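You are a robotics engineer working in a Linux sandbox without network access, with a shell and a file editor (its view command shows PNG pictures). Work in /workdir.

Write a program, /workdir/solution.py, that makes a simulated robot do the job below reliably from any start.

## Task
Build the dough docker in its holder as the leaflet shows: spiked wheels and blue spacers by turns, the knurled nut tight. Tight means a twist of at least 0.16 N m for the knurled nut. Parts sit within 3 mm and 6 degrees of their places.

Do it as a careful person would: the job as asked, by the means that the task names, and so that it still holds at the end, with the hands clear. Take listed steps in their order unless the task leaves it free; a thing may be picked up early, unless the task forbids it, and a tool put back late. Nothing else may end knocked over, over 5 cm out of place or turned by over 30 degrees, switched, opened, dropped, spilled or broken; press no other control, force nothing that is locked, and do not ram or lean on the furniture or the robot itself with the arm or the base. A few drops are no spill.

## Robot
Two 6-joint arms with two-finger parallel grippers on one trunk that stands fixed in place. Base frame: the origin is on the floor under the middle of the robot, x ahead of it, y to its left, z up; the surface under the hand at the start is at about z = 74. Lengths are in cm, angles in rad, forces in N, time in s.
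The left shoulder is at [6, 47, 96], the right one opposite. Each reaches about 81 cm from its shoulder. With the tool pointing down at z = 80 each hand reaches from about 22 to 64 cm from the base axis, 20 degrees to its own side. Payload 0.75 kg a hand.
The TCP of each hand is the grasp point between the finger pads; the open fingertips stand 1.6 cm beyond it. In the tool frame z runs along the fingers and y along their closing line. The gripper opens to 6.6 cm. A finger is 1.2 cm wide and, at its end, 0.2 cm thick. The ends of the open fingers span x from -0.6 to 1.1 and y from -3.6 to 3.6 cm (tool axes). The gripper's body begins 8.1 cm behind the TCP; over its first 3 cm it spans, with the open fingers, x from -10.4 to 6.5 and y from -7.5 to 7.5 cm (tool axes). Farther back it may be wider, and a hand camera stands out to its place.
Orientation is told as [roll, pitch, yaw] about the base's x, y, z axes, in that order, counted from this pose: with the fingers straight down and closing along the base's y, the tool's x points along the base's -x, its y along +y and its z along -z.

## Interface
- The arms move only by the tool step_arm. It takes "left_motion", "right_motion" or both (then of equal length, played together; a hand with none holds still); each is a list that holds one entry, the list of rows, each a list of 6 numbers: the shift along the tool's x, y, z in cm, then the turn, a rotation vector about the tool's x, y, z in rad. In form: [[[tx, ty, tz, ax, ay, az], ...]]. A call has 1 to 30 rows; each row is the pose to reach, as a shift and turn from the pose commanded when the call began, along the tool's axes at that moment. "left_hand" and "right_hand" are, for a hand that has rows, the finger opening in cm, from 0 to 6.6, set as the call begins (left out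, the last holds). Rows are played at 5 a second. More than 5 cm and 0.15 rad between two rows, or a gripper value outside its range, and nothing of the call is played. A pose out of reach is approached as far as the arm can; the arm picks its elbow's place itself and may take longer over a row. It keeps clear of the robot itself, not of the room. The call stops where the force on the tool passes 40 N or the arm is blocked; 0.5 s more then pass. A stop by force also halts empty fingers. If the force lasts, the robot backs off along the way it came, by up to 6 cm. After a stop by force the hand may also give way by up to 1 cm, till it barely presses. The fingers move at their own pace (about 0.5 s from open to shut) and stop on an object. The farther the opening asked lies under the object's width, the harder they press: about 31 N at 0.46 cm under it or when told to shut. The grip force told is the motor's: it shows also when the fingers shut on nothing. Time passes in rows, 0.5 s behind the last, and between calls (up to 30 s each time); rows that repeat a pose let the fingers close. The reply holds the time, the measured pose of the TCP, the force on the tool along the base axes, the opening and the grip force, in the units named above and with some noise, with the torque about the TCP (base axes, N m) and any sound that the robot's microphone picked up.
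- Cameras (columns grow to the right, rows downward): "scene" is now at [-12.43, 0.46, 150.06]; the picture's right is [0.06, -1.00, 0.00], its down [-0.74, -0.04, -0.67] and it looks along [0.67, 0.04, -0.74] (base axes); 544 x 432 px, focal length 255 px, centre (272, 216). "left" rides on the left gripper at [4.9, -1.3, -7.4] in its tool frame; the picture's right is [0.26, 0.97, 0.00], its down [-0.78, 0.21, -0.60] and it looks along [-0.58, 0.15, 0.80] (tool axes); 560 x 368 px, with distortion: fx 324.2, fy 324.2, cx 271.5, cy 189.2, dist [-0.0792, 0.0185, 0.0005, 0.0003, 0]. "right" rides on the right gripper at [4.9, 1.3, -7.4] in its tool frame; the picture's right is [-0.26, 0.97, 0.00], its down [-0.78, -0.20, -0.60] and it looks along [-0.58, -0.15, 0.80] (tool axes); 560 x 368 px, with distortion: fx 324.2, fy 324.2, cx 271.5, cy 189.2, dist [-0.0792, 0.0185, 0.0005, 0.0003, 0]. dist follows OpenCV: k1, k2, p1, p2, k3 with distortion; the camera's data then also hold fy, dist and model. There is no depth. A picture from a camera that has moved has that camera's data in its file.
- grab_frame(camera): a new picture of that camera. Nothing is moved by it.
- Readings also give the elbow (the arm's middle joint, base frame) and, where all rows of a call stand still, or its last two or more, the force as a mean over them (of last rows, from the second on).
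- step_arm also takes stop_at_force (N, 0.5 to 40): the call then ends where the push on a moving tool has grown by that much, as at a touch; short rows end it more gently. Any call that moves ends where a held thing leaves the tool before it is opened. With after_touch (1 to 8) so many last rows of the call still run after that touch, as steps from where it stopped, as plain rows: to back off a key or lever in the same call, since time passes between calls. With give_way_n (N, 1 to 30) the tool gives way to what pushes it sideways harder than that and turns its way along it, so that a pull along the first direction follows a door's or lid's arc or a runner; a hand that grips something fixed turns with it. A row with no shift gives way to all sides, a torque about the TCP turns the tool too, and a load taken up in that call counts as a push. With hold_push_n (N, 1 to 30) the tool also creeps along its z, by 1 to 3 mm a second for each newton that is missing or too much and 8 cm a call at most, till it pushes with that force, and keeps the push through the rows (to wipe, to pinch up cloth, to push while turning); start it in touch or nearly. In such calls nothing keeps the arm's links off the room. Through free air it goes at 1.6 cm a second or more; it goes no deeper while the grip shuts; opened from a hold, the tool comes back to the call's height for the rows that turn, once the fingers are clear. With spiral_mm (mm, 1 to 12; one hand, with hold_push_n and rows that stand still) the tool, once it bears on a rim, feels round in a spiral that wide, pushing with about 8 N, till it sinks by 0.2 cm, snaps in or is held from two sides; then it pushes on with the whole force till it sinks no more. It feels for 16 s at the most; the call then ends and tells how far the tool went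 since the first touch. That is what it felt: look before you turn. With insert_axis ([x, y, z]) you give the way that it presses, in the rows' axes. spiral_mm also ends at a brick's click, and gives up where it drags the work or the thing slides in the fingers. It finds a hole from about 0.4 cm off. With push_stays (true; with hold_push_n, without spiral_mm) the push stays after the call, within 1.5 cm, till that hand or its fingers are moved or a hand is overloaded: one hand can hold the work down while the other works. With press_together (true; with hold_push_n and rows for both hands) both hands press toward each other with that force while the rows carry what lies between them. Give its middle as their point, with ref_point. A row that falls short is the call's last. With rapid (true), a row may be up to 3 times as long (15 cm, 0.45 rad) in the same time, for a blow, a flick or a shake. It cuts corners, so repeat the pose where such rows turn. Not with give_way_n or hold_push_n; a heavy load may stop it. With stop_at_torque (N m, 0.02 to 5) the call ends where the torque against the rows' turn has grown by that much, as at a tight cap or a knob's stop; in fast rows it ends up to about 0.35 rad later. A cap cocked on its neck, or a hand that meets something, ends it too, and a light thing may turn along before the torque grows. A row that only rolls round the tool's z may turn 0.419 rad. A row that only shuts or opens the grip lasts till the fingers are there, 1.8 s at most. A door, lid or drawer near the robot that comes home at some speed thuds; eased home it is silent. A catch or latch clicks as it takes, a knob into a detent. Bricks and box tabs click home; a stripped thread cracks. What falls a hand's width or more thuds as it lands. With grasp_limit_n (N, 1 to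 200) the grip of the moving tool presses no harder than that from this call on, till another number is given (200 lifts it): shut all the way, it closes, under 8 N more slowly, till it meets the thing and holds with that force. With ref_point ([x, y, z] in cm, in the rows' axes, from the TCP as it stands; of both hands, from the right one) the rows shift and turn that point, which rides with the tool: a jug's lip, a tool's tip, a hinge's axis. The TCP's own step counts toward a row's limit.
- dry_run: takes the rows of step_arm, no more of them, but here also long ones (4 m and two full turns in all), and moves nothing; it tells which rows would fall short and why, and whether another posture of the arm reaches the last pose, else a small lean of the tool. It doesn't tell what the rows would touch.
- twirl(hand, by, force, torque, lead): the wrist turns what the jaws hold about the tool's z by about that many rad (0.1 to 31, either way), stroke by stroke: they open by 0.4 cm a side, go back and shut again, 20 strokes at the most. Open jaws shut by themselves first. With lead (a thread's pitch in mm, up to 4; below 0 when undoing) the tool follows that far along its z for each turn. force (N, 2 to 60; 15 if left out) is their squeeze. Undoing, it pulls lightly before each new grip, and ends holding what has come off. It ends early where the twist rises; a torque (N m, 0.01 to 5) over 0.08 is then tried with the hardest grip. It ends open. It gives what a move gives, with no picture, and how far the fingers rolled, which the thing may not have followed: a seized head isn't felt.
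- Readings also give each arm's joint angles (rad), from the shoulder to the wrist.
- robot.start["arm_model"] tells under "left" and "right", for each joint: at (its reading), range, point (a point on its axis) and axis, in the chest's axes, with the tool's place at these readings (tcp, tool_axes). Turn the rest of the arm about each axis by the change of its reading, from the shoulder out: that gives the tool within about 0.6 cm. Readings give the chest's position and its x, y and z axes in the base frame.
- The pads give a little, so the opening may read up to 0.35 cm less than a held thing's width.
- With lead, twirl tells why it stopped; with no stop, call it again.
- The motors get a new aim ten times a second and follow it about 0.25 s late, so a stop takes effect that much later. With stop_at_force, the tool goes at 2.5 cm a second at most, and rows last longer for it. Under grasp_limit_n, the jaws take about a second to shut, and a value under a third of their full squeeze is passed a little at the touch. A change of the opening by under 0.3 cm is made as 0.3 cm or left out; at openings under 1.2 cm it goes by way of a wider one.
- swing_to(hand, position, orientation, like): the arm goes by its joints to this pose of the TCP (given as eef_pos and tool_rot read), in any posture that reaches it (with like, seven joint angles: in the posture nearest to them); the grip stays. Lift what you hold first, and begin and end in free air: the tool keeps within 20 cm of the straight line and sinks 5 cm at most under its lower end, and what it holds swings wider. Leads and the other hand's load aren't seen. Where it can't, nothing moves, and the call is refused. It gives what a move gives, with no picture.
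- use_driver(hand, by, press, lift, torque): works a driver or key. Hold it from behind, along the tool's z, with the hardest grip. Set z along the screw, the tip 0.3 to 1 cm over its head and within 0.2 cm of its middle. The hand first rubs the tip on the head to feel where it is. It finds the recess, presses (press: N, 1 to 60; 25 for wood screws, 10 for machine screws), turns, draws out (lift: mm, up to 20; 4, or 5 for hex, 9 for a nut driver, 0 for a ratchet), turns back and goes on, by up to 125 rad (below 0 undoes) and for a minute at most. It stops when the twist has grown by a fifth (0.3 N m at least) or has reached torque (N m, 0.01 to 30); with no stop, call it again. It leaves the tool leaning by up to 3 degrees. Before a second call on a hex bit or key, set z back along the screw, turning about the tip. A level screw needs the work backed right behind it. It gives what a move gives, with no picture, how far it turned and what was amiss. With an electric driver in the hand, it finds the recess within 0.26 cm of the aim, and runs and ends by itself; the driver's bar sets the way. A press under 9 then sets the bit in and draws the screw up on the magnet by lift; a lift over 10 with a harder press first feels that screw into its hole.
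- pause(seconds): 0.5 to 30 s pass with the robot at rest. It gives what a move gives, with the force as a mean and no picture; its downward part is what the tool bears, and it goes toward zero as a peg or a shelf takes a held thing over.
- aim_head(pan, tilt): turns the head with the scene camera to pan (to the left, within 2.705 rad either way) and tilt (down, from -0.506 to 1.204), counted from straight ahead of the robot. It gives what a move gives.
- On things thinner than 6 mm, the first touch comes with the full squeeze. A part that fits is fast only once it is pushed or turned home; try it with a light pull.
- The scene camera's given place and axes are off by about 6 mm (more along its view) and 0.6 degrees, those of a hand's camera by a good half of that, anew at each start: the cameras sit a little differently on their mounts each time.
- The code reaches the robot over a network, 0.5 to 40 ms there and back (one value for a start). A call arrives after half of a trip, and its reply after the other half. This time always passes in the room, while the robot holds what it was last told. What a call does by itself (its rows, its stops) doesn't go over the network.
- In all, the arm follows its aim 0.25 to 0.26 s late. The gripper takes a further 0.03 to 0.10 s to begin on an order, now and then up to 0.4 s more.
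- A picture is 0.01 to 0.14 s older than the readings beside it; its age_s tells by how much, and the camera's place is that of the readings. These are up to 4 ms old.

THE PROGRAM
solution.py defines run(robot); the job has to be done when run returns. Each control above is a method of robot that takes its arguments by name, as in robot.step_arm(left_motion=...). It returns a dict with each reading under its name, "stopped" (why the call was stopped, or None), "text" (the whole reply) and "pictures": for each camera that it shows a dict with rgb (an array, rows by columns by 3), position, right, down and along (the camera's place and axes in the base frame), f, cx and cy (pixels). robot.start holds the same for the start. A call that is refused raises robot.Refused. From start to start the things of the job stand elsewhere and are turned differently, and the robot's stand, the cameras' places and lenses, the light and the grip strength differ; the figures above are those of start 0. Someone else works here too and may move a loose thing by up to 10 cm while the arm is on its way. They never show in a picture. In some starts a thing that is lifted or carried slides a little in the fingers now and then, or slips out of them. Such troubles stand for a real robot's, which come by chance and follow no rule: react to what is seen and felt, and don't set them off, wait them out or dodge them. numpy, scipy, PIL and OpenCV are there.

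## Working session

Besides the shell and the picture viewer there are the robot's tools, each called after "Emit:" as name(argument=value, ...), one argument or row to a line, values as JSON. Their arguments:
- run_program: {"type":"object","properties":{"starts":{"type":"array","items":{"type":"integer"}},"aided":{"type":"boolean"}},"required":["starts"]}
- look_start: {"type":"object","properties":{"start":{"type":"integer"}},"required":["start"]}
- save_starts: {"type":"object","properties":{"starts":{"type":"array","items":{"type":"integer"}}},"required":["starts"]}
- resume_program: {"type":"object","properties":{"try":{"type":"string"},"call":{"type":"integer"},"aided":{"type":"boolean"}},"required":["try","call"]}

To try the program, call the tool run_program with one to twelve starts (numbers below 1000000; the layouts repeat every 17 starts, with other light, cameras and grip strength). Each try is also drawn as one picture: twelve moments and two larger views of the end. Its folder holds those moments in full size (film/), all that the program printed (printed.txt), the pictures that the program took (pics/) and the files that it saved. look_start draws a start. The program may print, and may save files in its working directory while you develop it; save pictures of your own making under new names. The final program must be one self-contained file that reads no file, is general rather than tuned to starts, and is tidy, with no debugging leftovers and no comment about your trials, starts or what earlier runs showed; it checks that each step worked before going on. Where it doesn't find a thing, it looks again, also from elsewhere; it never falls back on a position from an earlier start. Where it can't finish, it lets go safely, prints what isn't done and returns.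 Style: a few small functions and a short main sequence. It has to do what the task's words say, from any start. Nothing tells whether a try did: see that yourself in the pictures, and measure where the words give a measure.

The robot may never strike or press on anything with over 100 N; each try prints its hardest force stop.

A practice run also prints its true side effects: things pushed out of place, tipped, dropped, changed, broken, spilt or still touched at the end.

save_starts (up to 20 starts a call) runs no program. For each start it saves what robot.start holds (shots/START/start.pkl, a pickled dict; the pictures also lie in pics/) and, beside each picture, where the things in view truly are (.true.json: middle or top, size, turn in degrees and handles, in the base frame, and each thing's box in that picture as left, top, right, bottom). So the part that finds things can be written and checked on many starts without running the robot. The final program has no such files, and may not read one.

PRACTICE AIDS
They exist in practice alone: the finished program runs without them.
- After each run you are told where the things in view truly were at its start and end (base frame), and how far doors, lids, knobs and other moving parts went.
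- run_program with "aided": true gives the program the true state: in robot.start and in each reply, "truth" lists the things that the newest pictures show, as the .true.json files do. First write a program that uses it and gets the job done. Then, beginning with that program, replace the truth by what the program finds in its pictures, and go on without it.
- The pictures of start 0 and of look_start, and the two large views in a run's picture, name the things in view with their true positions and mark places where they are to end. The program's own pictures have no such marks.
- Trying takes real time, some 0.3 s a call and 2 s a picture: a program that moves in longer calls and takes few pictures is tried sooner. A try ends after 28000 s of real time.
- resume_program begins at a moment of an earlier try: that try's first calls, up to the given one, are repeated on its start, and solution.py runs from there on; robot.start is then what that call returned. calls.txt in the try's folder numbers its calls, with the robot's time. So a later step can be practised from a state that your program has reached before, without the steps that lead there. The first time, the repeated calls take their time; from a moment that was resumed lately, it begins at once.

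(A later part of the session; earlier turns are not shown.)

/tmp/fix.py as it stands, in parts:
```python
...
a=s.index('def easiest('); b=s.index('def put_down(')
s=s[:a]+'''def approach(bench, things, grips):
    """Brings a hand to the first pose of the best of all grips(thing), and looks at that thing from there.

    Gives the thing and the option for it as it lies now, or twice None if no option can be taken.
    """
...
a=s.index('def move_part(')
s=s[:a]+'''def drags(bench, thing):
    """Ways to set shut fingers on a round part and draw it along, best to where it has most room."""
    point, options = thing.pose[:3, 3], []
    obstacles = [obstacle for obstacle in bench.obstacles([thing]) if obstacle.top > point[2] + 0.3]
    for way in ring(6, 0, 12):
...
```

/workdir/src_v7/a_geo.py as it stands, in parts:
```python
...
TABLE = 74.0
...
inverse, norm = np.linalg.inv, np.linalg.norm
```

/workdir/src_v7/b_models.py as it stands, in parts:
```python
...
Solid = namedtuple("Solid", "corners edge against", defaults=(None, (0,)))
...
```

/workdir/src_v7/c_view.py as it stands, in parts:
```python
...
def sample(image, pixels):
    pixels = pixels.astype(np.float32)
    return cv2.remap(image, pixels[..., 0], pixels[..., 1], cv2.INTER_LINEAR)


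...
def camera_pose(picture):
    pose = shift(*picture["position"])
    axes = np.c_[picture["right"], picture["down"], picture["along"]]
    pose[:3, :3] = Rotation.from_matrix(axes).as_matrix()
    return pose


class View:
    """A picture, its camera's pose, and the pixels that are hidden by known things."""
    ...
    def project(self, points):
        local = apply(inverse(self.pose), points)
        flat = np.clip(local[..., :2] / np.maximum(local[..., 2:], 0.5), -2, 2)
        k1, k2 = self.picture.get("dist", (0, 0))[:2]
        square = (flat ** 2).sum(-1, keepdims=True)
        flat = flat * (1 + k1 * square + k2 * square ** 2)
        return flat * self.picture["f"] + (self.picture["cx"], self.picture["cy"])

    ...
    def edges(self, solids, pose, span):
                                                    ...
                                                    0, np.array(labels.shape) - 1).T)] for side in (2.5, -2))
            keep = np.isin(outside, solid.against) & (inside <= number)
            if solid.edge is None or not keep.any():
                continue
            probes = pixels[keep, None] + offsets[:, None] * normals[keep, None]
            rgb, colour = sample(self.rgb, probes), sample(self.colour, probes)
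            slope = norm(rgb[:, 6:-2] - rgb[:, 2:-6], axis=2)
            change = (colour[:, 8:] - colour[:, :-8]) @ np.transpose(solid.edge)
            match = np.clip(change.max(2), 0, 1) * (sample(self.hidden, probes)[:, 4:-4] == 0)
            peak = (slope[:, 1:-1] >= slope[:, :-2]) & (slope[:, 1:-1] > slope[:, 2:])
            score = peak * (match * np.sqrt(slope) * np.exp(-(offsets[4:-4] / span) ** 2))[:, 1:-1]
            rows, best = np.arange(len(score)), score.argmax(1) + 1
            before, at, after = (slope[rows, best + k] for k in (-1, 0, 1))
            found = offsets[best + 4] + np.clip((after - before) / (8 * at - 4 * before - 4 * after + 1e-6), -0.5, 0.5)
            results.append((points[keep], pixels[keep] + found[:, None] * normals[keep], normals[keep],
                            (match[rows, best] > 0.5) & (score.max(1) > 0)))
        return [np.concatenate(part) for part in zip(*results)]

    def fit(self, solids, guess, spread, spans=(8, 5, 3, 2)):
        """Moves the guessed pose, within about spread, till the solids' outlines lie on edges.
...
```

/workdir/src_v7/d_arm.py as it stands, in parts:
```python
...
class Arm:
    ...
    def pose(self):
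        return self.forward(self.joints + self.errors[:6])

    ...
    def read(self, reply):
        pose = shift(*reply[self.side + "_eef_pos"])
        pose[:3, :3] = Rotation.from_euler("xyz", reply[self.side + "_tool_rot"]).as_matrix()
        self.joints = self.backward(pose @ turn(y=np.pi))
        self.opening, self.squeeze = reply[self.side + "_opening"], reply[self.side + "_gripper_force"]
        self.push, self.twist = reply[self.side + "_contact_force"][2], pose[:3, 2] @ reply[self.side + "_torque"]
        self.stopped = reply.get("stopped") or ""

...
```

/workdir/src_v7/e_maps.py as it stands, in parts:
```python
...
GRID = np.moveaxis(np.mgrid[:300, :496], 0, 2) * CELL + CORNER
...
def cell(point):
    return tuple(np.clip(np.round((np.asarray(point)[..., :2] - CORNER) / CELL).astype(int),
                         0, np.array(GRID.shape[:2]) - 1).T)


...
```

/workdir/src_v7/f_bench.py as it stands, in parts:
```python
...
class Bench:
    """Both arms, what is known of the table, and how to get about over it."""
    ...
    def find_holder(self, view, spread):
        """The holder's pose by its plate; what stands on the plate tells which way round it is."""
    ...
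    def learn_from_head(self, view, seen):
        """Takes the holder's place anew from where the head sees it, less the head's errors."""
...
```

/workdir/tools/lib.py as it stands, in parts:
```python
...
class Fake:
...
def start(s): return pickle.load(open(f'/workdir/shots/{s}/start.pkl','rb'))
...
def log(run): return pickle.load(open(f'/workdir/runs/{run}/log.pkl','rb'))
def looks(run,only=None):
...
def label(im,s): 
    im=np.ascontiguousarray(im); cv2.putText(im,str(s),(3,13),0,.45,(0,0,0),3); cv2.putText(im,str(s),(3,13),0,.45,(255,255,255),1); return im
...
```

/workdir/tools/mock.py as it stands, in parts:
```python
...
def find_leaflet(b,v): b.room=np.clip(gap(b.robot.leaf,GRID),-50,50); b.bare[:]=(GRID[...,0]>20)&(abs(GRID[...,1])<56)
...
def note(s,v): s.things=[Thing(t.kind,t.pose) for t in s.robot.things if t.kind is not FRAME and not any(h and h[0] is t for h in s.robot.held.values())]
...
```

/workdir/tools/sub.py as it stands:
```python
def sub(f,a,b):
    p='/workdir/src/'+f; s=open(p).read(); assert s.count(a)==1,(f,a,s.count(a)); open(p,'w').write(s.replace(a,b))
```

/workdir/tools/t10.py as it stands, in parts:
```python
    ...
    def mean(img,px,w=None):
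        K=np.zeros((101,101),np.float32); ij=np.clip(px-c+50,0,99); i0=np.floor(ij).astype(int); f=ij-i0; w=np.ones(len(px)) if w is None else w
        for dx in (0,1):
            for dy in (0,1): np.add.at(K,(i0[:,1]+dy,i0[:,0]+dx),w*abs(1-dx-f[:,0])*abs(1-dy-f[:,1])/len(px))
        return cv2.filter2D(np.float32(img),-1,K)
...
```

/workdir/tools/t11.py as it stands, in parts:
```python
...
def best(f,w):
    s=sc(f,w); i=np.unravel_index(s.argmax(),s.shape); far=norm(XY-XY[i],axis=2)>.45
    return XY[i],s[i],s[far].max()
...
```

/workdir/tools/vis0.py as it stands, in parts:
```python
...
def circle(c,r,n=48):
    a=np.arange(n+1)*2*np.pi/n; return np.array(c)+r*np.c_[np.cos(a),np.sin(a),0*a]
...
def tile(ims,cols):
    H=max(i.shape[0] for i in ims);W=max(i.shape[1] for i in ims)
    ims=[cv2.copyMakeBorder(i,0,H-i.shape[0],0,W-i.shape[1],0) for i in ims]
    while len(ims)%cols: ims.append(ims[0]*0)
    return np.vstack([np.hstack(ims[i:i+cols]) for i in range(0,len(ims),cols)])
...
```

View /workdir/v/b.png

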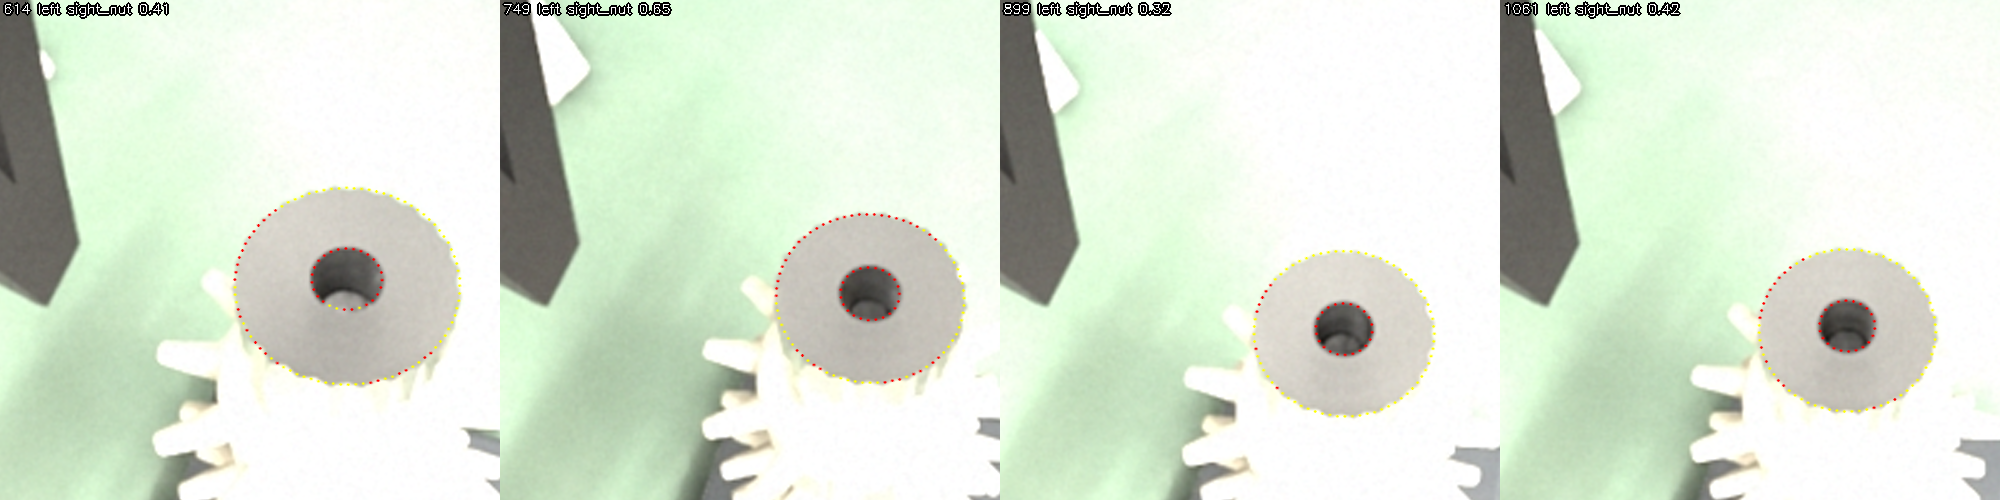

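View /workdir/v/a.png

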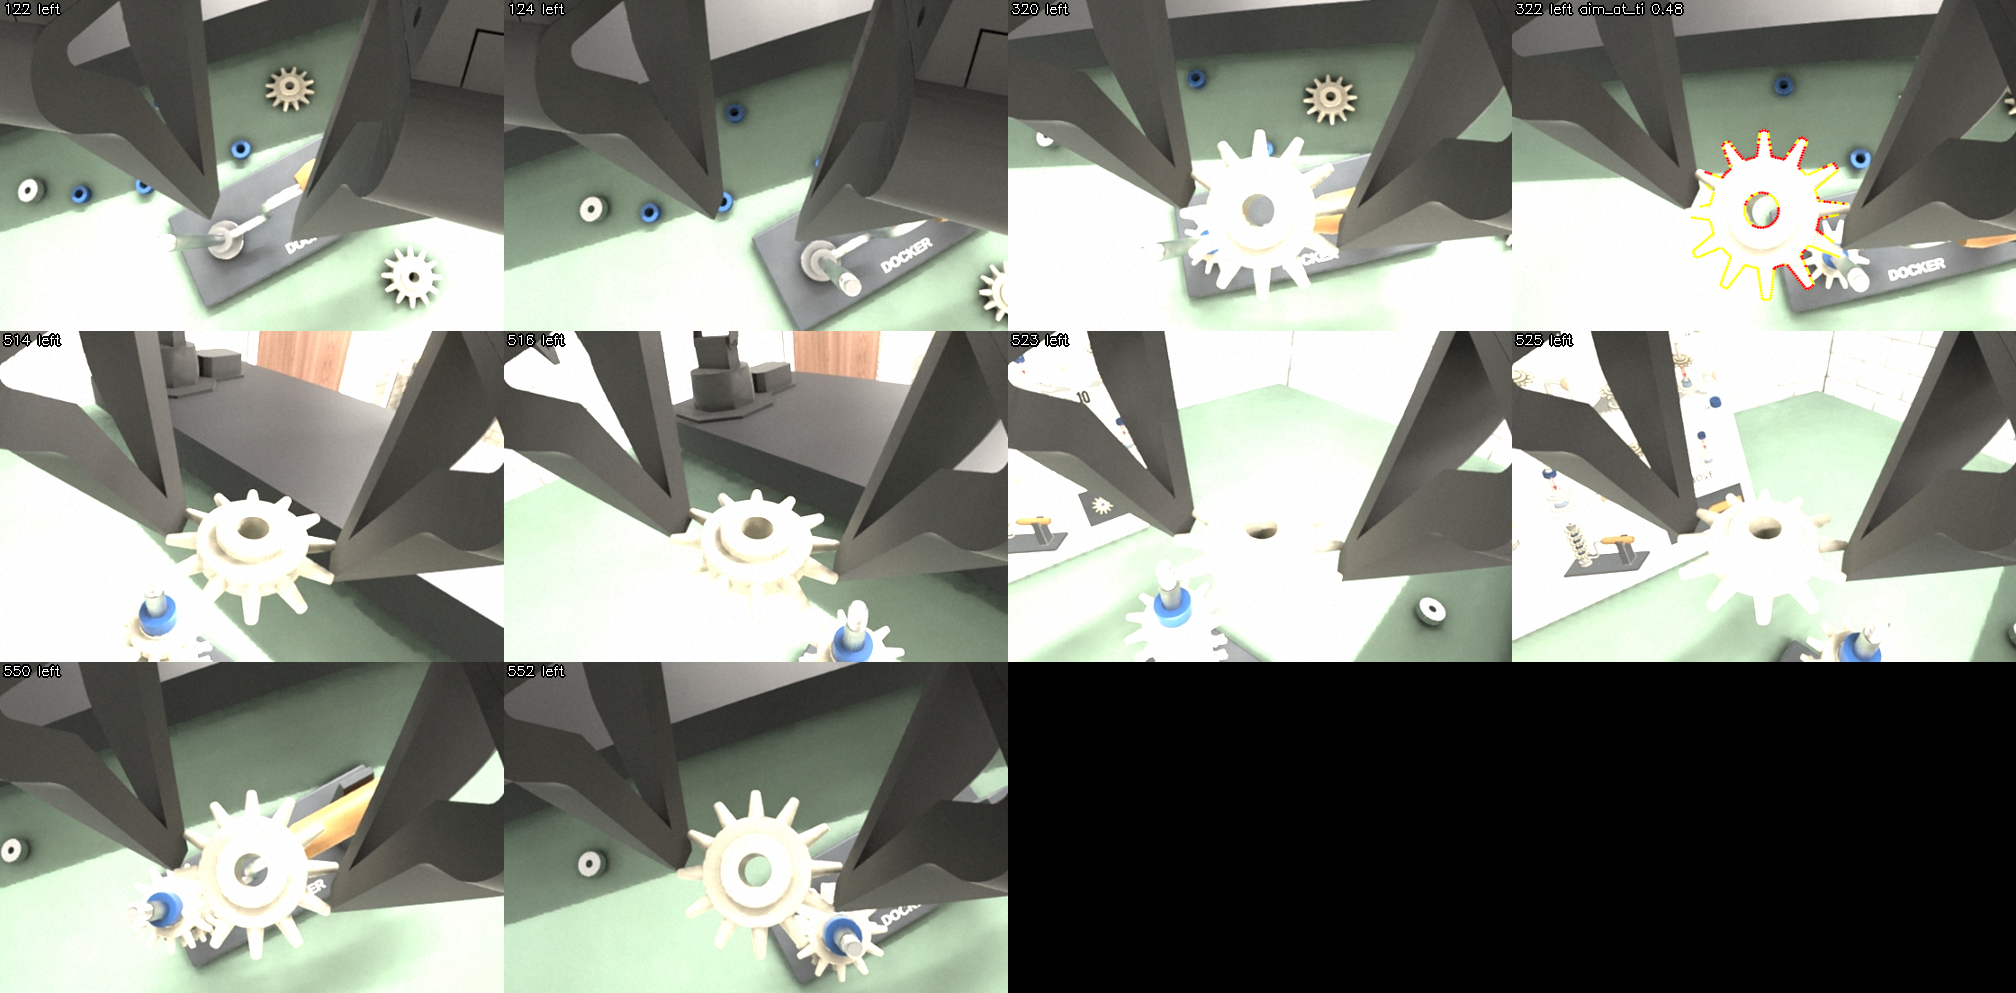

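```bash
cd /workdir; cat > tools/t55.py <<'E'
import glob,cv2,numpy as np,sys
seen=set()
for d in sorted(glob.glob('/workdir/runs/04[0-5]_start*')):
    s=d.split('start')[1]
    if s in seen: continue
    seen.add(s); out=[]
    for cam in ('left','right','scene'):
        F=sorted(glob.glob(d+f'/pics/*_{cam}.png'))[::3]
        if not F: continue
        v=[]; top=[]
        for f in F:
            im=cv2.GaussianBlur(cv2.imread(f).astype(np.float32),(0,0),.7); m=im.min(2); v.append((m>240).mean()); top.append(np.percentile(m,99.5))
        out.append(f'{cam} sat mean {np.mean(v):.2f} max {np.max(v):.2f} top {np.max(top):.0f} min-top {np.min(top):.0f}')
    print(s,' | '.join(out))
E
python3 tools/t55.py
```

```text
13 left sat mean 0.01 max 0.09 top 255 min-top 152 | right sat mean 0.00 max 0.01 top 243 min-top 182 | scene sat mean 0.04 max 0.04 top 255 min-top 252
14 left sat mean 0.00 max 0.00 top 220 min-top 137 | right sat mean 0.00 max 0.01 top 246 min-top 190 | scene sat mean 0.00 max 0.00 top 187 min-top 185
15 left sat mean 0.00 max 0.04 top 255 min-top 167 | right sat mean 0.00 max 0.02 top 247 min-top 184 | scene sat mean 0.00 max 0.00 top 203 min-top 200
18 left sat mean 0.00 max 0.00 top 226 min-top 136 | right sat mean 0.00 max 0.00 top 239 min-top 196 | scene sat mean 0.00 max 0.00 top 226 min-top 224
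19 left sat mean 0.00 max 0.00 top 210 min-top 116 | right sat mean 0.00 max 0.01 top 241 min-top 215 | scene sat mean 0.01 max 0.02 top 245 min-top 241
24 left sat mean 0.00 max 0.01 top 240 min-top 187 | right sat mean 0.04 max 0.11 top 255 min-top 242 | scene sat mean 0.00 max 0.00 top 227 min-top 224
28 left sat mean 0.00 max 0.01 top 250 min-top 150 | right sat mean 0.00 max 0.00 top 216 min-top 190 | scene sat mean 0.00 max 0.00 top 222 min-top 221
33 left sat mean 0.00 max 0.01 top 245 min-top 186 | right sat mean 0.00 max 0.01 top 249 min-top 165 | scene sat mean 0.00 max 0.00 top 177 min-top 172
4 left sat mean 0.02 max 0.06 top 255 min-top 198 | right sat mean 0.01 max 0.03 top 254 min-top 217 | scene sat mean 0.01 max 0.01 top 241 min-top 239
5 left sat mean 0.00 max 0.00 top 227 min-top 178 | right sat mean 0.05 max 0.17 top 255 min-top 188 | scene sat mean 0.00 max 0.00 top 217 min-top 212
8 left sat mean 0.01 max 0.04 top 255 min-top 151 | right sat mean 0.07 max 0.13 top 255 min-top 225 | scene sat mean 0.00 max 0.00 top 203 min-top 203
9 left sat mean 0.01 max 0.03 top 255 min-top 147 | right sat mean 0.04 max 0.07 top 255 min-top 238 | scene sat mean 0.00 max 0.00 top 237 min-top 233
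0 left sat mean 0.00 max 0.00 top 222 min-top 161 | right sat mean 0.01 max 0.02 top 251 min-top 150 | scene sat mean 0.00 max 0.00 top 229 min-top 229
10 left sat mean 0.01 max 0.03 top 253 min-top 221 | right sat mean 0.01 max 0.08 top 255 min-top 170 | scene sat mean 0.00 max 0.00 top 231 min-top 231
11 left sat mean 0.00 max 0.00 top 220 min-top 146 | right sat mean 0.01 max 0.03 top 255 min-top 159 | scene sat mean 0.00 max 0.00 top 200 min-top 200
3 left sat mean 0.02 max 0.11 top 255 min-top 161 | right sat mean 0.00 max 0.00 top 183 min-top 115 | scene sat mean 0.00 max 0.00 top 232 min-top 231
6 left sat mean 0.00 max 0.02 top 250 min-top 173 | right sat mean 0.00 max 0.02 top 255 min-top 149 | scene sat mean 0.00 max 0.00 top 208 min-top 206
7 left sat mean 0.01 max 0.02 top 254 min-top 217 | right sat mean 0.01 max 0.04 top 254 min-top 230 | scene sat mean 0.00 max 0.00 top 239 min-top 239
34 left sat mean 0.00 max 0.03 top 255 min-top 152 | right sat mean 0.00 max 0.00 top 238 min-top 139 | scene sat mean 0.09 max 0.10 top 255 min-top 255
35 left sat mean 0.00 max 0.00 top 238 min-top 144 | right sat mean 0.01 max 0.07 top 254 min-top 145 | scene sat mean 0.00 max 0.00 top 219 min-top 217
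36 left sat mean 0.00 max 0.06 top 255 min-top 158 | right sat mean 0.00 max 0.00 top 234 min-top 152 | scene sat mean 0.00 max 0.00 top 233 min-top 232
37 left sat mean 0.00 max 0.02 top 254 min-top 186 | right sat mean 0.00 max 0.00 top 226 min-top 210 | scene sat mean 0.00 max 0.00 top 178 min-top 174
39 left sat mean 0.00 max 0.00 top 229 min-top 160 | right sat mean 0.01 max 0.03 top 250 min-top 206 | scene sat mean 0.00 max 0.00 top 225 min-top 220
40 left sat mean 0.00 max 0.00 top 193 min-top 136 | right sat mean 0.00 max 0.01 top 242 min-top 152 | scene sat mean 0.00 max 0.00 top 192 min-top 189
41 left sat mean 0.00 max 0.00 top 240 min-top 159 | right sat mean 0.00 max 0.01 top 240 min-top 210 | scene sat mean 0.03 max 0.03 top 254 min-top 251
44 left sat mean 0.00 max 0.00 top 221 min-top 178 | right sat mean 0.00 max 0.00 top 229 min-top 165 | scene sat mean 0.00 max 0.00 top 199 min-top 189
45 left sat mean 0.01 max 0.05 top 255 min-top 194 | right sat mean 0.00 max 0.00 top 238 min-top 150 | scene sat mean 0.01 max 0.02 top 244 min-top 241
46 left sat mean 0.01 max 0.03 top 254 min-top 188 | right sat mean 0.01 max 0.07 top 255 min-top 207 | scene sat mean 0.00 max 0.00 top 240 min-top 238
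49 left sat mean 0.00 max 0.01 top 252 min-top 169 | right sat mean 0.02 max 0.05 top 255 min-top 164 | scene sat mean 0.00 max 0.00 top 198 min-top 196
50 left sat mean 0.01 max 0.12 top 255 min-top 164 | right sat mean 0.01 max 0.09 top 255 min-top 161 | scene sat mean 0.00 max 0.00 top 238 min-top 233
38 left sat mean 0.00 max 0.02 top 254 min-top 170 | right sat mean 0.00 max 0.01 top 247 min-top 226 | scene sat mean 0.00 max 0.00 top 212 min-top 212
42 left sat mean 0.02 max 0.09 top 255 min-top 196 | right sat mean 0.05 max 0.11 top 255 min-top 181 | scene sat mean 0.00 max 0.00 top 239 min-top 239
43 left sat mean 0.02 max 0.07 top 255 min-top 224 | right sat mean 0.01 max 0.04 top 253 min-top 204 | scene sat mean 0.00 max 0.00 top 238 min-top 237
16 left sat mean 0.01 max 0.04 top 251 min-top 208 | right sat mean 0.01 max 0.05 top 252 min-top 229 | scene sat mean 0.00 max 0.00 top 238 min-top 238
51 left sat mean 0.00 max 0.00 top 197 min-top 109 | right sat mean 0.00 max 0.00 top 239 min-top 218 | scene sat mean 0.00 max 0.00 top 194 min-top 192
52 left sat mean 0.22 max 0.65 top 255 min-top 238 | right sat mean 0.00 max 0.02 top 255 min-top 143 | scene sat mean 0.00 max 0.00 top 185 min-top 183
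53 left sat mean 0.00 max 0.01 top 251 min-top 143 | right sat mean 0.00 max 0.00 top 234 min-top 159 | scene sat mean 0.00 max 0.00 top 219 min-top 213
54 left sat mean 0.00 max 0.00 top 213 min-top 167 | right sat mean 0.00 max 0.01 top 240 min-top 202 | scene sat mean 0.00 max 0.00 top 230 min-top 228
55 left sat mean 0.01 max 0.03 top 254 min-top 149 | right sat mean 0.01 max 0.02 top 252 min-top 222 | scene sat mean 0.00 max 0.00 top 215 min-top 215
56 left sat mean 0.00 max 0.00 top 218 min-top 127 | right sat mean 0.00 max 0.00 top 220 min-top 182 | scene sat mean 0.00 max 0.00 top 198 min-top 197
57 left sat mean 0.01 max 0.03 top 255 min-top 172 | right sat mean 0.02 max 0.04 top 253 min-top 233 | scene sat mean 0.00 max 0.00 top 234 min-top 232
58 left sat mean 0.01 max 0.03 top 255 min-top 214 | right sat mean 0.05 max 0.10 top 255 min-top 245 | scene sat mean 0.07 max 0.07 top 255 min-top 255
59 left sat mean 0.00 max 0.03 top 254 min-top 144 | right sat mean 0.02 max 0.09 top 255 min-top 217 | scene sat mean 0.00 max 0.00 top 222 min-top 221
60 left sat mean 0.00 max 0.01 top 253 min-top 169 | right sat mean 0.01 max 0.05 top 255 min-top 154 | scene sat mean 0.00 max 0.00 top 212 min-top 210
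```

Emit:
save_starts(
  starts=[100,101,102,103,104,105,106,107,108,109,110,111,112,113,114,115,116,117,118,119],
)

```text
shots/100: start.pkl, pics/000_scene.true.json, pics/000_right.true.json, pics/000_left.true.json
shots/101: start.pkl, pics/000_scene.true.json, pics/000_right.true.json, pics/000_left.true.json
shots/102: start.pkl, pics/000_scene.true.json, pics/000_right.true.json, pics/000_left.true.json
shots/103: start.pkl, pics/000_scene.true.json, pics/000_right.true.json, pics/000_left.true.json
shots/104: start.pkl, pics/000_scene.true.json, pics/000_right.true.json, pics/000_left.true.json
shots/105: start.pkl, pics/000_scene.true.json, pics/000_right.true.json, pics/000_left.true.json
shots/106: start.pkl, pics/000_scene.true.json, pics/000_right.true.json, pics/000_left.true.json
shots/107: start.pkl, pics/000_scene.true.json, pics/000_right.true.json, pics/000_left.true.json
shots/108: start.pkl, pics/000_scene.true.json, pics/000_right.true.json, pics/000_left.true.json
shots/109: start.pkl, pics/000_scene.true.json, pics/000_right.true.json, pics/000_left.true.json
shots/110: start.pkl, pics/000_scene.true.json, pics/000_right.true.json, pics/000_left.true.json
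shots/111: start.pkl, pics/000_scene.true.json, pics/000_right.true.json, pics/000_left.true.json
shots/112: start.pkl, pics/000_scene.true.json, pics/000_right.true.json, pics/000_left.true.json
shots/113: start.pkl, pics/000_scene.true.json, pics/000_right.true.json, pics/000_left.true.json
shots/114: start.pkl, pics/000_scene.true.json, pics/000_right.true.json, pics/000_left.true.json
shots/115: start.pkl, pics/000_scene.true.json, pics/000_right.true.json, pics/000_left.true.json
shots/116: start.pkl, pics/000_scene.true.json, pics/000_right.true.json, pics/000_left.true.json
shots/117: start.pkl, pics/000_scene.true.json, pics/000_right.true.json, pics/000_left.true.json
shots/118: start.pkl, pics/000_scene.true.json, pics/000_right.true.json, pics/000_left.true.json
shots/119: start.pkl, pics/000_scene.true.json, pics/000_right.true.json, pics/000_left.true.json
```

```bash
cd /workdir; ls shots | tr '\n' ' '
```

```text
0 1 10 100 101 102 103 104 105 106 107 108 109 11 110 111 112 113 114 115 116 117 118 119 12 13 14 15 16 2 23 3 30 4 5 6 7 8 9 
```

Emit:
save_starts(
  starts=[120,121,122,123,124,125,126,127,128,129,130,131,132,133,134,135,136,137,138,139],
)

```text
shots/120: start.pkl, pics/000_scene.true.json, pics/000_right.true.json, pics/000_left.true.json
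shots/121: start.pkl, pics/000_scene.true.json, pics/000_right.true.json, pics/000_left.true.json
shots/122: start.pkl, pics/000_scene.true.json, pics/000_right.true.json, pics/000_left.true.json
shots/123: start.pkl, pics/000_scene.true.json, pics/000_right.true.json, pics/000_left.true.json
shots/124: start.pkl, pics/000_scene.true.json, pics/000_right.true.json, pics/000_left.true.json
shots/125: start.pkl, pics/000_scene.true.json, pics/000_right.true.json, pics/000_left.true.json
shots/126: start.pkl, pics/000_scene.true.json, pics/000_right.true.json, pics/000_left.true.json
shots/127: start.pkl, pics/000_scene.true.json, pics/000_right.true.json, pics/000_left.true.json
shots/128: start.pkl, pics/000_scene.true.json, pics/000_right.true.json, pics/000_left.true.json
shots/129: start.pkl, pics/000_scene.true.json, pics/000_right.true.json, pics/000_left.true.json
shots/130: start.pkl, pics/000_scene.true.json, pics/000_right.true.json, pics/000_left.true.json
shots/131: start.pkl, pics/000_scene.true.json, pics/000_right.true.json, pics/000_left.true.json
shots/132: start.pkl, pics/000_scene.true.json, pics/000_right.true.json, pics/000_left.true.json
shots/133: start.pkl, pics/000_scene.true.json, pics/000_right.true.json, pics/000_left.true.json
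shots/134: start.pkl, pics/000_scene.true.json, pics/000_right.true.json, pics/000_left.true.json
shots/135: start.pkl, pics/000_scene.true.json, pics/000_right.true.json, pics/000_left.true.json
shots/136: start.pkl, pics/000_scene.true.json, pics/000_right.true.json, pics/000_left.true.json
shots/137: start.pkl, pics/000_scene.true.json, pics/000_right.true.json, pics/000_left.true.json
shots/138: start.pkl, pics/000_scene.true.json, pics/000_right.true.json, pics/000_left.true.json
shots/139: start.pkl, pics/000_scene.true.json, pics/000_right.true.json, pics/000_left.true.json
```

Emit:
save_starts(
  starts=[140,141,142,143,144,145,146,147,148,149,150,151,152,153,154,155,156,157,158,159],
)

```text
shots/140: start.pkl, pics/000_scene.true.json, pics/000_right.true.json, pics/000_left.true.json
shots/141: start.pkl, pics/000_scene.true.json, pics/000_right.true.json, pics/000_left.true.json
shots/142: start.pkl, pics/000_scene.true.json, pics/000_right.true.json, pics/000_left.true.json
shots/143: start.pkl, pics/000_scene.true.json, pics/000_right.true.json, pics/000_left.true.json
shots/144: start.pkl, pics/000_scene.true.json, pics/000_right.true.json, pics/000_left.true.json
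shots/145: start.pkl, pics/000_scene.true.json, pics/000_right.true.json, pics/000_left.true.json
shots/146: start.pkl, pics/000_scene.true.json, pics/000_right.true.json, pics/000_left.true.json
shots/147: start.pkl, pics/000_scene.true.json, pics/000_right.true.json, pics/000_left.true.json
shots/148: start.pkl, pics/000_scene.true.json, pics/000_right.true.json, pics/000_left.true.json
shots/149: start.pkl, pics/000_scene.true.json, pics/000_right.true.json, pics/000_left.true.json
shots/150: start.pkl, pics/000_scene.true.json, pics/000_right.true.json, pics/000_left.true.json
shots/151: start.pkl, pics/000_scene.true.json, pics/000_right.true.json, pics/000_left.true.json
shots/152: start.pkl, pics/000_scene.true.json, pics/000_right.true.json, pics/000_left.true.json
shots/153: start.pkl, pics/000_scene.true.json, pics/000_right.true.json, pics/000_left.true.json
shots/154: start.pkl, pics/000_scene.true.json, pics/000_right.true.json, pics/000_left.true.json
shots/155: start.pkl, pics/000_scene.true.json, pics/000_right.true.json, pics/000_left.true.json
shots/156: start.pkl, pics/000_scene.true.json, pics/000_right.true.json, pics/000_left.true.json
shots/157: start.pkl, pics/000_scene.true.json, pics/000_right.true.json, pics/000_left.true.json
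shots/158: start.pkl, pics/000_scene.true.json, pics/000_right.true.json, pics/000_left.true.json
shots/159: start.pkl, pics/000_scene.true.json, pics/000_right.true.json, pics/000_left.true.json
```

Emit:
save_starts(
  starts=[160,161,162,163,164,165,166,167,168,169,170,171,172,173,174,175,176,177,178,179],
)

```text
shots/160: start.pkl, pics/000_scene.true.json, pics/000_right.true.json, pics/000_left.true.json
shots/161: start.pkl, pics/000_scene.true.json, pics/000_right.true.json, pics/000_left.true.json
shots/162: start.pkl, pics/000_scene.true.json, pics/000_right.true.json, pics/000_left.true.json
shots/163: start.pkl, pics/000_scene.true.json, pics/000_right.true.json, pics/000_left.true.json
shots/164: start.pkl, pics/000_scene.true.json, pics/000_right.true.json, pics/000_left.true.json
shots/165: start.pkl, pics/000_scene.true.json, pics/000_right.true.json, pics/000_left.true.json
shots/166: start.pkl, pics/000_scene.true.json, pics/000_right.true.json, pics/000_left.true.json
shots/167: start.pkl, pics/000_scene.true.json, pics/000_right.true.json, pics/000_left.true.json
shots/168: start.pkl, pics/000_scene.true.json, pics/000_right.true.json, pics/000_left.true.json
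shots/169: start.pkl, pics/000_scene.true.json, pics/000_right.true.json, pics/000_left.true.json
shots/170: start.pkl, pics/000_scene.true.json, pics/000_right.true.json, pics/000_left.true.json
shots/171: start.pkl, pics/000_scene.true.json, pics/000_right.true.json, pics/000_left.true.json
shots/172: start.pkl, pics/000_scene.true.json, pics/000_right.true.json, pics/000_left.true.json
shots/173: start.pkl, pics/000_scene.true.json, pics/000_right.true.json, pics/000_left.true.json
shots/174: start.pkl, pics/000_scene.true.json, pics/000_right.true.json, pics/000_left.true.json
shots/175: start.pkl, pics/000_scene.true.json, pics/000_right.true.json, pics/000_left.true.json
shots/176: start.pkl, pics/000_scene.true.json, pics/000_right.true.json, pics/000_left.true.json
shots/177: start.pkl, pics/000_scene.true.json, pics/000_right.true.json, pics/000_left.true.json
shots/178: start.pkl, pics/000_scene.true.json, pics/000_right.true.json, pics/000_left.true.json
shots/179: start.pkl, pics/000_scene.true.json, pics/000_right.true.json, pics/000_left.true.json
```

Emit:
save_starts(
  starts=[180,181,182,183,184,185,186,187,188,189,190,191,192,193,194,195,196,197,198,199],
)

```text
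shots/180: start.pkl, pics/000_scene.true.json, pics/000_right.true.json, pics/000_left.true.json
shots/181: start.pkl, pics/000_scene.true.json, pics/000_right.true.json, pics/000_left.true.json
shots/182: start.pkl, pics/000_scene.true.json, pics/000_right.true.json, pics/000_left.true.json
shots/183: start.pkl, pics/000_scene.true.json, pics/000_right.true.json, pics/000_left.true.json
shots/184: start.pkl, pics/000_scene.true.json, pics/000_right.true.json, pics/000_left.true.json
shots/185: start.pkl, pics/000_scene.true.json, pics/000_right.true.json, pics/000_left.true.json
shots/186: start.pkl, pics/000_scene.true.json, pics/000_right.true.json, pics/000_left.true.json
shots/187: start.pkl, pics/000_scene.true.json, pics/000_right.true.json, pics/000_left.true.json
shots/188: start.pkl, pics/000_scene.true.json, pics/000_right.true.json, pics/000_left.true.json
shots/189: start.pkl, pics/000_scene.true.json, pics/000_right.true.json, pics/000_left.true.json
shots/190: start.pkl, pics/000_scene.true.json, pics/000_right.true.json, pics/000_left.true.json
shots/191: start.pkl, pics/000_scene.true.json, pics/000_right.true.json, pics/000_left.true.json
shots/192: start.pkl, pics/000_scene.true.json, pics/000_right.true.json, pics/000_left.true.json
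shots/193: start.pkl, pics/000_scene.true.json, pics/000_right.true.json, pics/000_left.true.json
shots/194: start.pkl, pics/000_scene.true.json, pics/000_right.true.json, pics/000_left.true.json
shots/195: start.pkl, pics/000_scene.true.json, pics/000_right.true.json, pics/000_left.true.json
shots/196: start.pkl, pics/000_scene.true.json, pics/000_right.true.json, pics/000_left.true.json
shots/197: start.pkl, pics/000_scene.true.json, pics/000_right.true.json, pics/000_left.true.json
shots/198: start.pkl, pics/000_scene.true.json, pics/000_right.true.json, pics/000_left.true.json
shots/199: start.pkl, pics/000_scene.true.json, pics/000_right.true.json, pics/000_left.true.json
```

```bash
cd /workdir; cat > tools/t56.py <<'E'
import glob,cv2,numpy as np,sys
rows=[]
for d in [f'/workdir/shots/{n}' for n in range(100,200)]+sorted(glob.glob('/workdir/runs/04[235]_start*')):
    for cam in ('left','right','scene'):
        raw=cv2.imread(d+f'/pics/000_{cam}.png').astype(np.float32); im=cv2.GaussianBlur(raw,(0,0),1.5)
        g=im[...,1]-(im[...,0]+im[...,2])/2; m=(g>np.percentile(g,80))
        b,gr,r=np.median(im[m],0); hi=np.percentile(im[m][:,1],95)
        noise=np.median(abs((raw-cv2.GaussianBlur(raw,(0,0),2))[m][:,1]))*1.48
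        gx=np.hypot(cv2.Sobel(raw[...,1],-1,1,0),cv2.Sobel(raw[...,1],-1,0,1)); gs=cv2.GaussianBlur(raw[...,1],(0,0),2); g2=np.hypot(cv2.Sobel(gs,-1,1,0),cv2.Sobel(gs,-1,0,1))
        rows.append((d.split('/')[-1],cam,gr,hi,np.log(gr)-np.log(r*b)/2,np.log(b/r),noise/gr*100,np.percentile(gx,99.5)/np.percentile(g2,99.5),(im.min(2)>240).mean()))
for k,name in enumerate(['green','hi','greenness','blue','noise%','sharp','sat'],2):
    for cams in (('left','right'),('scene',)):
        R=sorted([r for r in rows if r[1] in cams],key=lambda r:r[k]); f=lambda r:f'{r[0].replace("_start",":")}{r[1][0]} {r[k]:.2f}'
        print(name,cams[0],'med %.2f'%R[len(R)//2][k],'LOW',', '.join(map(f,R[:5])),'HIGH',', '.join(map(f,R[-7:])))
E
python3 tools/t56.py
```

```text
green left med 165.48 LOW 115l 106.00, 149l 121.73, 045:56r 121.97, 107r 122.64, 112l 126.74 HIGH 174r 209.94, 180r 211.58, 114l 211.76, 042:45l 212.42, 043:43l 213.16, 177r 213.24, 045:52l 246.55
green scene med 134.72 LOW 119s 87.98, 111s 94.74, 134s 97.63, 193s 104.24, 045:52s 107.71 HIGH 135s 166.65, 189s 175.23, 123s 175.85, 042:34s 182.32, 043:34s 182.32, 177s 193.26, 153s 229.34
hi left med 179.30 LOW 115l 114.14, 149l 129.80, 107r 130.40, 133l 139.19, 105r 139.42 HIGH 180r 228.22, 042:45l 228.61, 167l 229.34, 043:43l 230.08, 045:58r 231.86, 177r 234.32, 045:52l 252.86
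hi scene med 183.84 LOW 119s 113.06, 194s 138.17, 134s 138.90, 042:44s 142.02, 043:44s 142.02 HIGH 177s 237.05, 136s 240.27, 042:34s 244.83, 043:34s 244.83, 189s 247.21, 153s 254.73, 123s 254.77
greenness left med 0.13 LOW 042:46l 0.10, 043:46l 0.10, 134l 0.10, 185r 0.10, 045:60l 0.10 HIGH 109l 0.16, 042:40r 0.16, 043:40r 0.16, 045:40r 0.16, 115r 0.16, 108r 0.17, 045:56r 0.18
greenness scene med 0.13 LOW 123s 0.08, 043:38s 0.09, 042:34s 0.10, 043:34s 0.10, 185s 0.10 HIGH 042:41s 0.16, 109s 0.16, 184s 0.16, 043:5s 0.16, 148s 0.16, 116s 0.16, 124s 0.17
blue left med 0.04 LOW 045:51l -0.24, 045:53l -0.13, 171r -0.12, 183l -0.11, 042:41r -0.10 HIGH 042:40r 0.16, 043:40r 0.16, 045:40r 0.16, 166r 0.16, 152r 0.18, 160l 0.20, 120r 0.20
blue scene med 0.03 LOW 138s -0.15, 183s -0.13, 195s -0.13, 146s -0.12, 161s -0.12 HIGH 176s 0.14, 152s 0.14, 045:55s 0.14, 125s 0.14, 143s 0.16, 159s 0.18, 124s 0.22
noise% left med 0.79 LOW 043:43l 0.35, 165r 0.36, 177r 0.36, 152r 0.37, 174l 0.37 HIGH 042:39r 1.59, 043:39r 1.59, 104l 1.59, 183r 1.59, 193l 1.66, 112l 1.71, 045:56r 1.87
noise% scene med 1.76 LOW 144s 0.81, 160s 0.83, 177s 0.90, 043:43s 0.91, 109s 1.01 HIGH 176s 2.70, 128s 2.73, 164s 2.81, 127s 2.85, 170s 2.98, 121s 3.01, 134s 3.35
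sharp left med 2.26 LOW 042:35r 1.71, 043:35r 1.71, 137r 1.76, 140l 1.78, 165l 1.78 HIGH 043:39l 2.78, 112l 2.79, 124r 2.81, 158r 2.83, 045:56r 2.83, 111l 2.84, 189l 2.90
sharp scene med 2.75 LOW 149s 2.34, 140s 2.37, 105s 2.37, 169s 2.40, 190s 2.41 HIGH 137s 3.23, 163s 3.28, 193s 3.28, 183s 3.31, 043:42s 3.33, 178s 3.36, 195s 3.38
sat left med 0.00 LOW 100l 0.00, 100r 0.00, 101l 0.00, 101r 0.00, 103l 0.00 HIGH 145l 0.08, 167l 0.09, 180r 0.09, 045:58r 0.10, 155r 0.10, 127l 0.12, 045:52l 0.17
sat scene med 0.00 LOW 100s 0.00, 101s 0.00, 102s 0.00, 103s 0.00, 104s 0.00 HIGH 154s 0.05, 045:58s 0.06, 042:34s 0.08, 043:34s 0.08, 177s 0.12, 123s 0.15, 153s 0.28
```

```bash
cd /workdir; python3 - <<'E'
import cv2,numpy as np
ims=[cv2.imread(f'shots/{n}/pics/000_scene.png') for n in (153,123,177,119,124,134)]
cv2.imwrite('v/a.png',np.vstack([np.hstack(ims[:3]),np.hstack(ims[3:])]))
E
```

```text
(no output)
```

View /workdir/v/a.png

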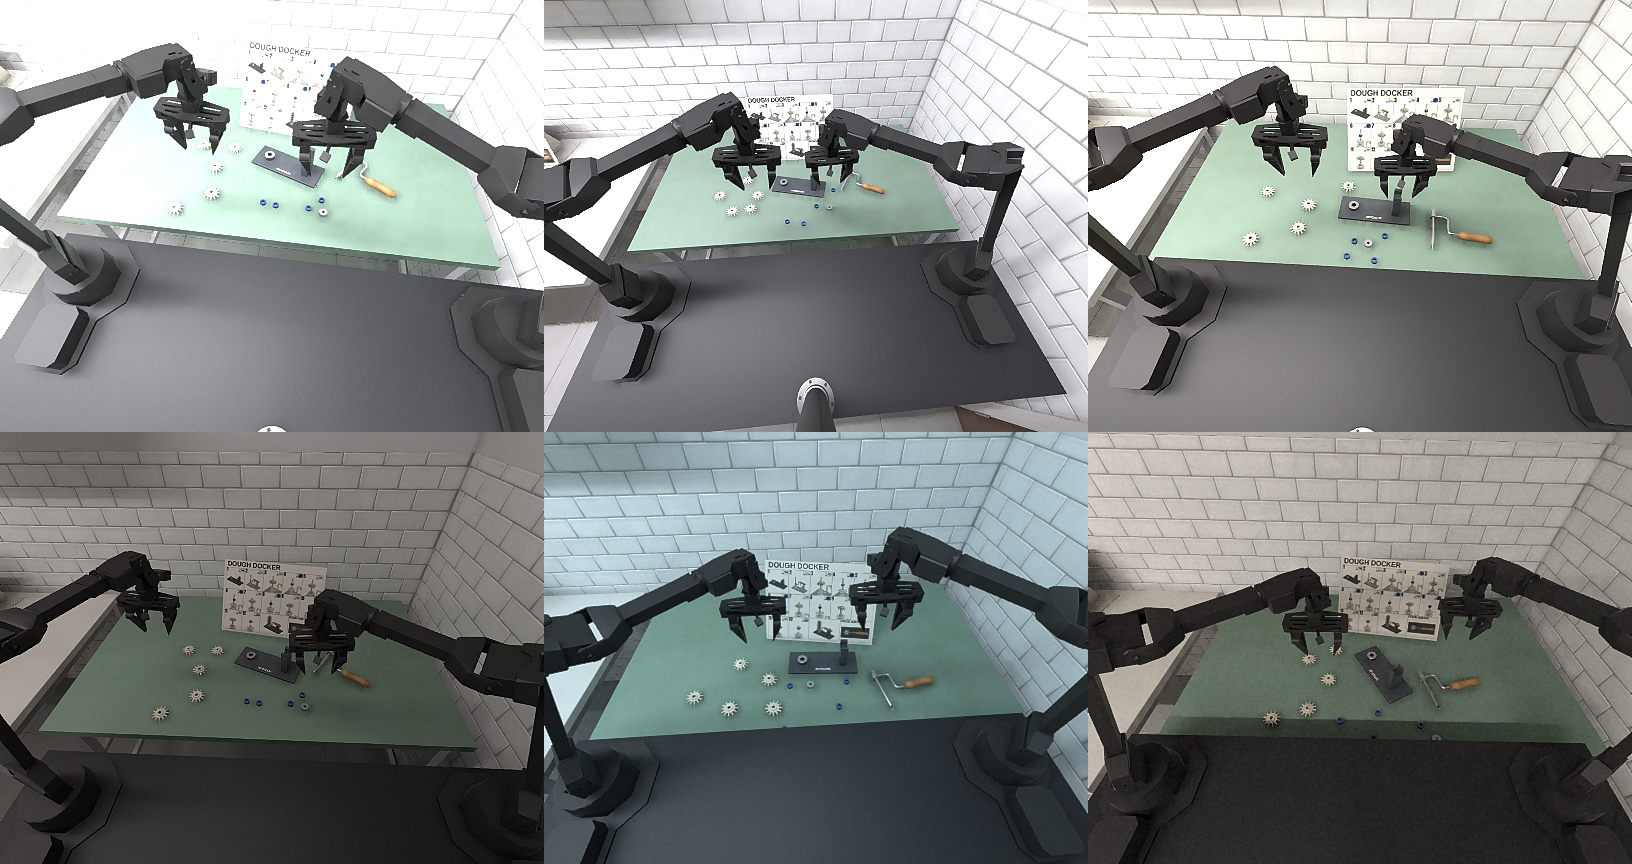

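```bash
cd /workdir; python3 - <<'E'
exec(open('/workdir/tools/sub.py').read())
sub('c_view.py','''            match = np.clip(change.max(2), 0, 1) * (sample(self.hidden, probes)[:, 4:-4] == 0)
''','''            to_glare = (rgb[:, 8:].min(2) > 230) & (rgb[:, 8:].min(2) > rgb[:, :-8].min(2) + 15)
            match = np.clip(change.max(2), to_glare, 1) * (sample(self.hidden, probes)[:, 4:-4] == 0)
''')
E
cat > tools/t57.py <<'E'
# refit the logged best fits with the present code
import sys
exec(open('/workdir/tools/lib.py').read())
for run in sys.argv[2:]:
    L=log(run); best={}
    for e in L:
        if e[0]=='fit' and e[9] in sys.argv[1].split(',') and e[2]!='scene':
            k=(e[1],e[9],len(e[5]))
            if k not in best or e[8]>=best[k][8]: best[k]=e
    V=looks(run,[k[0] for k in best]); out=[]
    for k,e in best.items():
        if k[0] not in V: continue
        v=V[k[0]]; v.pose=e[3]; v.hidden=np.frombuffer(zlib.decompress(e[4]),np.uint8).reshape(v.hidden.shape)
        f=v.fit([Solid(*s) for s in e[5]],e[6],[.4]*3+[.04,.04,.1],(16,10,6,3,2))
        if abs(f.support-e[8])>.04 or norm((f.pose-e[7])[:3,3])>.08: out.append(f'{k[0]}{v.side[0]} {k[1][:5]} {e[8]:.2f}>{f.support:.2f} d{norm((f.pose-e[7])[:3,3]):.2f}')
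    print(run,len(best),' | '.join(out))
E
python3 tools/t57.py sight_nut,aim_at_tip 045_start52 045_start58 045_start57 045_start59 043_start42 043_start43 043_start50 042_start45
```

```text
045_start52 16 263l aim_a 0.65>0.70 d0.01 | 322l aim_a 0.48>0.56 d0.02 | 349l aim_a 0.66>0.42 d0.04 | 375l aim_a 0.83>0.67 d0.08 | 460l aim_a 0.64>0.70 d0.02 | 561l aim_a 0.59>0.64 d0.01 | 610l sight 0.68>0.97 d0.01 | 614l sight 0.41>0.84 d0.04 | 749l sight 0.65>0.89 d0.06 | 899l sight 0.32>0.96 d0.06 | 1061l sight 0.42>0.95 d0.02
045_start58 28 367l aim_a 0.96>0.89 d0.03
045_start57 24 307l aim_a 0.83>0.79 d0.08 | 335l aim_a 0.80>0.73 d0.07
045_start59 21 
043_start42 21 
043_start43 24 
043_start50 23 
042_start45 24 694l sight 0.86>0.91 d0.04
```

```bash
cd /workdir; cat > tools/t58.py <<'E'
import sys
exec(open('/workdir/tools/lib.py').read())
ims=[]
for n in map(int,sys.argv[1:]):
    s=start(n); b=Bench(Fake(s)); pic=s['pictures']['scene']; v=View(pic,camera_pose(pic))
    fit=b.find_holder(v,[2,2,.3,.01,.01,.1]); 
    if fit.support>.3: b.learn_from_head(v,fit.pose); find_leaflet(b,v); b.note(v)
    im=np.uint8(sample(v.rgb,v.project(np.dstack([GRID,np.full(GRID.shape[:2],TABLE)])))[...,::-1]).copy()
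    im[abs(b.room)<.3]=(0,0,255); im[b.bare&(np.indices(b.bare.shape).sum(0)%6==0)]=(0,160,0)
    for t in b.things: cv2.circle(im,tuple(map(int,cell(t.pose[:2,3])[::-1])),int((t.kind.radius or 5)*4+3),(255,0,255),1)
    ims.append(label(im[::-1,::-1],f'{n} {fit.support:.2f} {len(b.things)}'))
cv2.imwrite('/workdir/v/a.png',tile(ims,3))
E
python3 tools/t58.py 153 123 177 119 124 134 189 136 111
```

```text
(no output)
```

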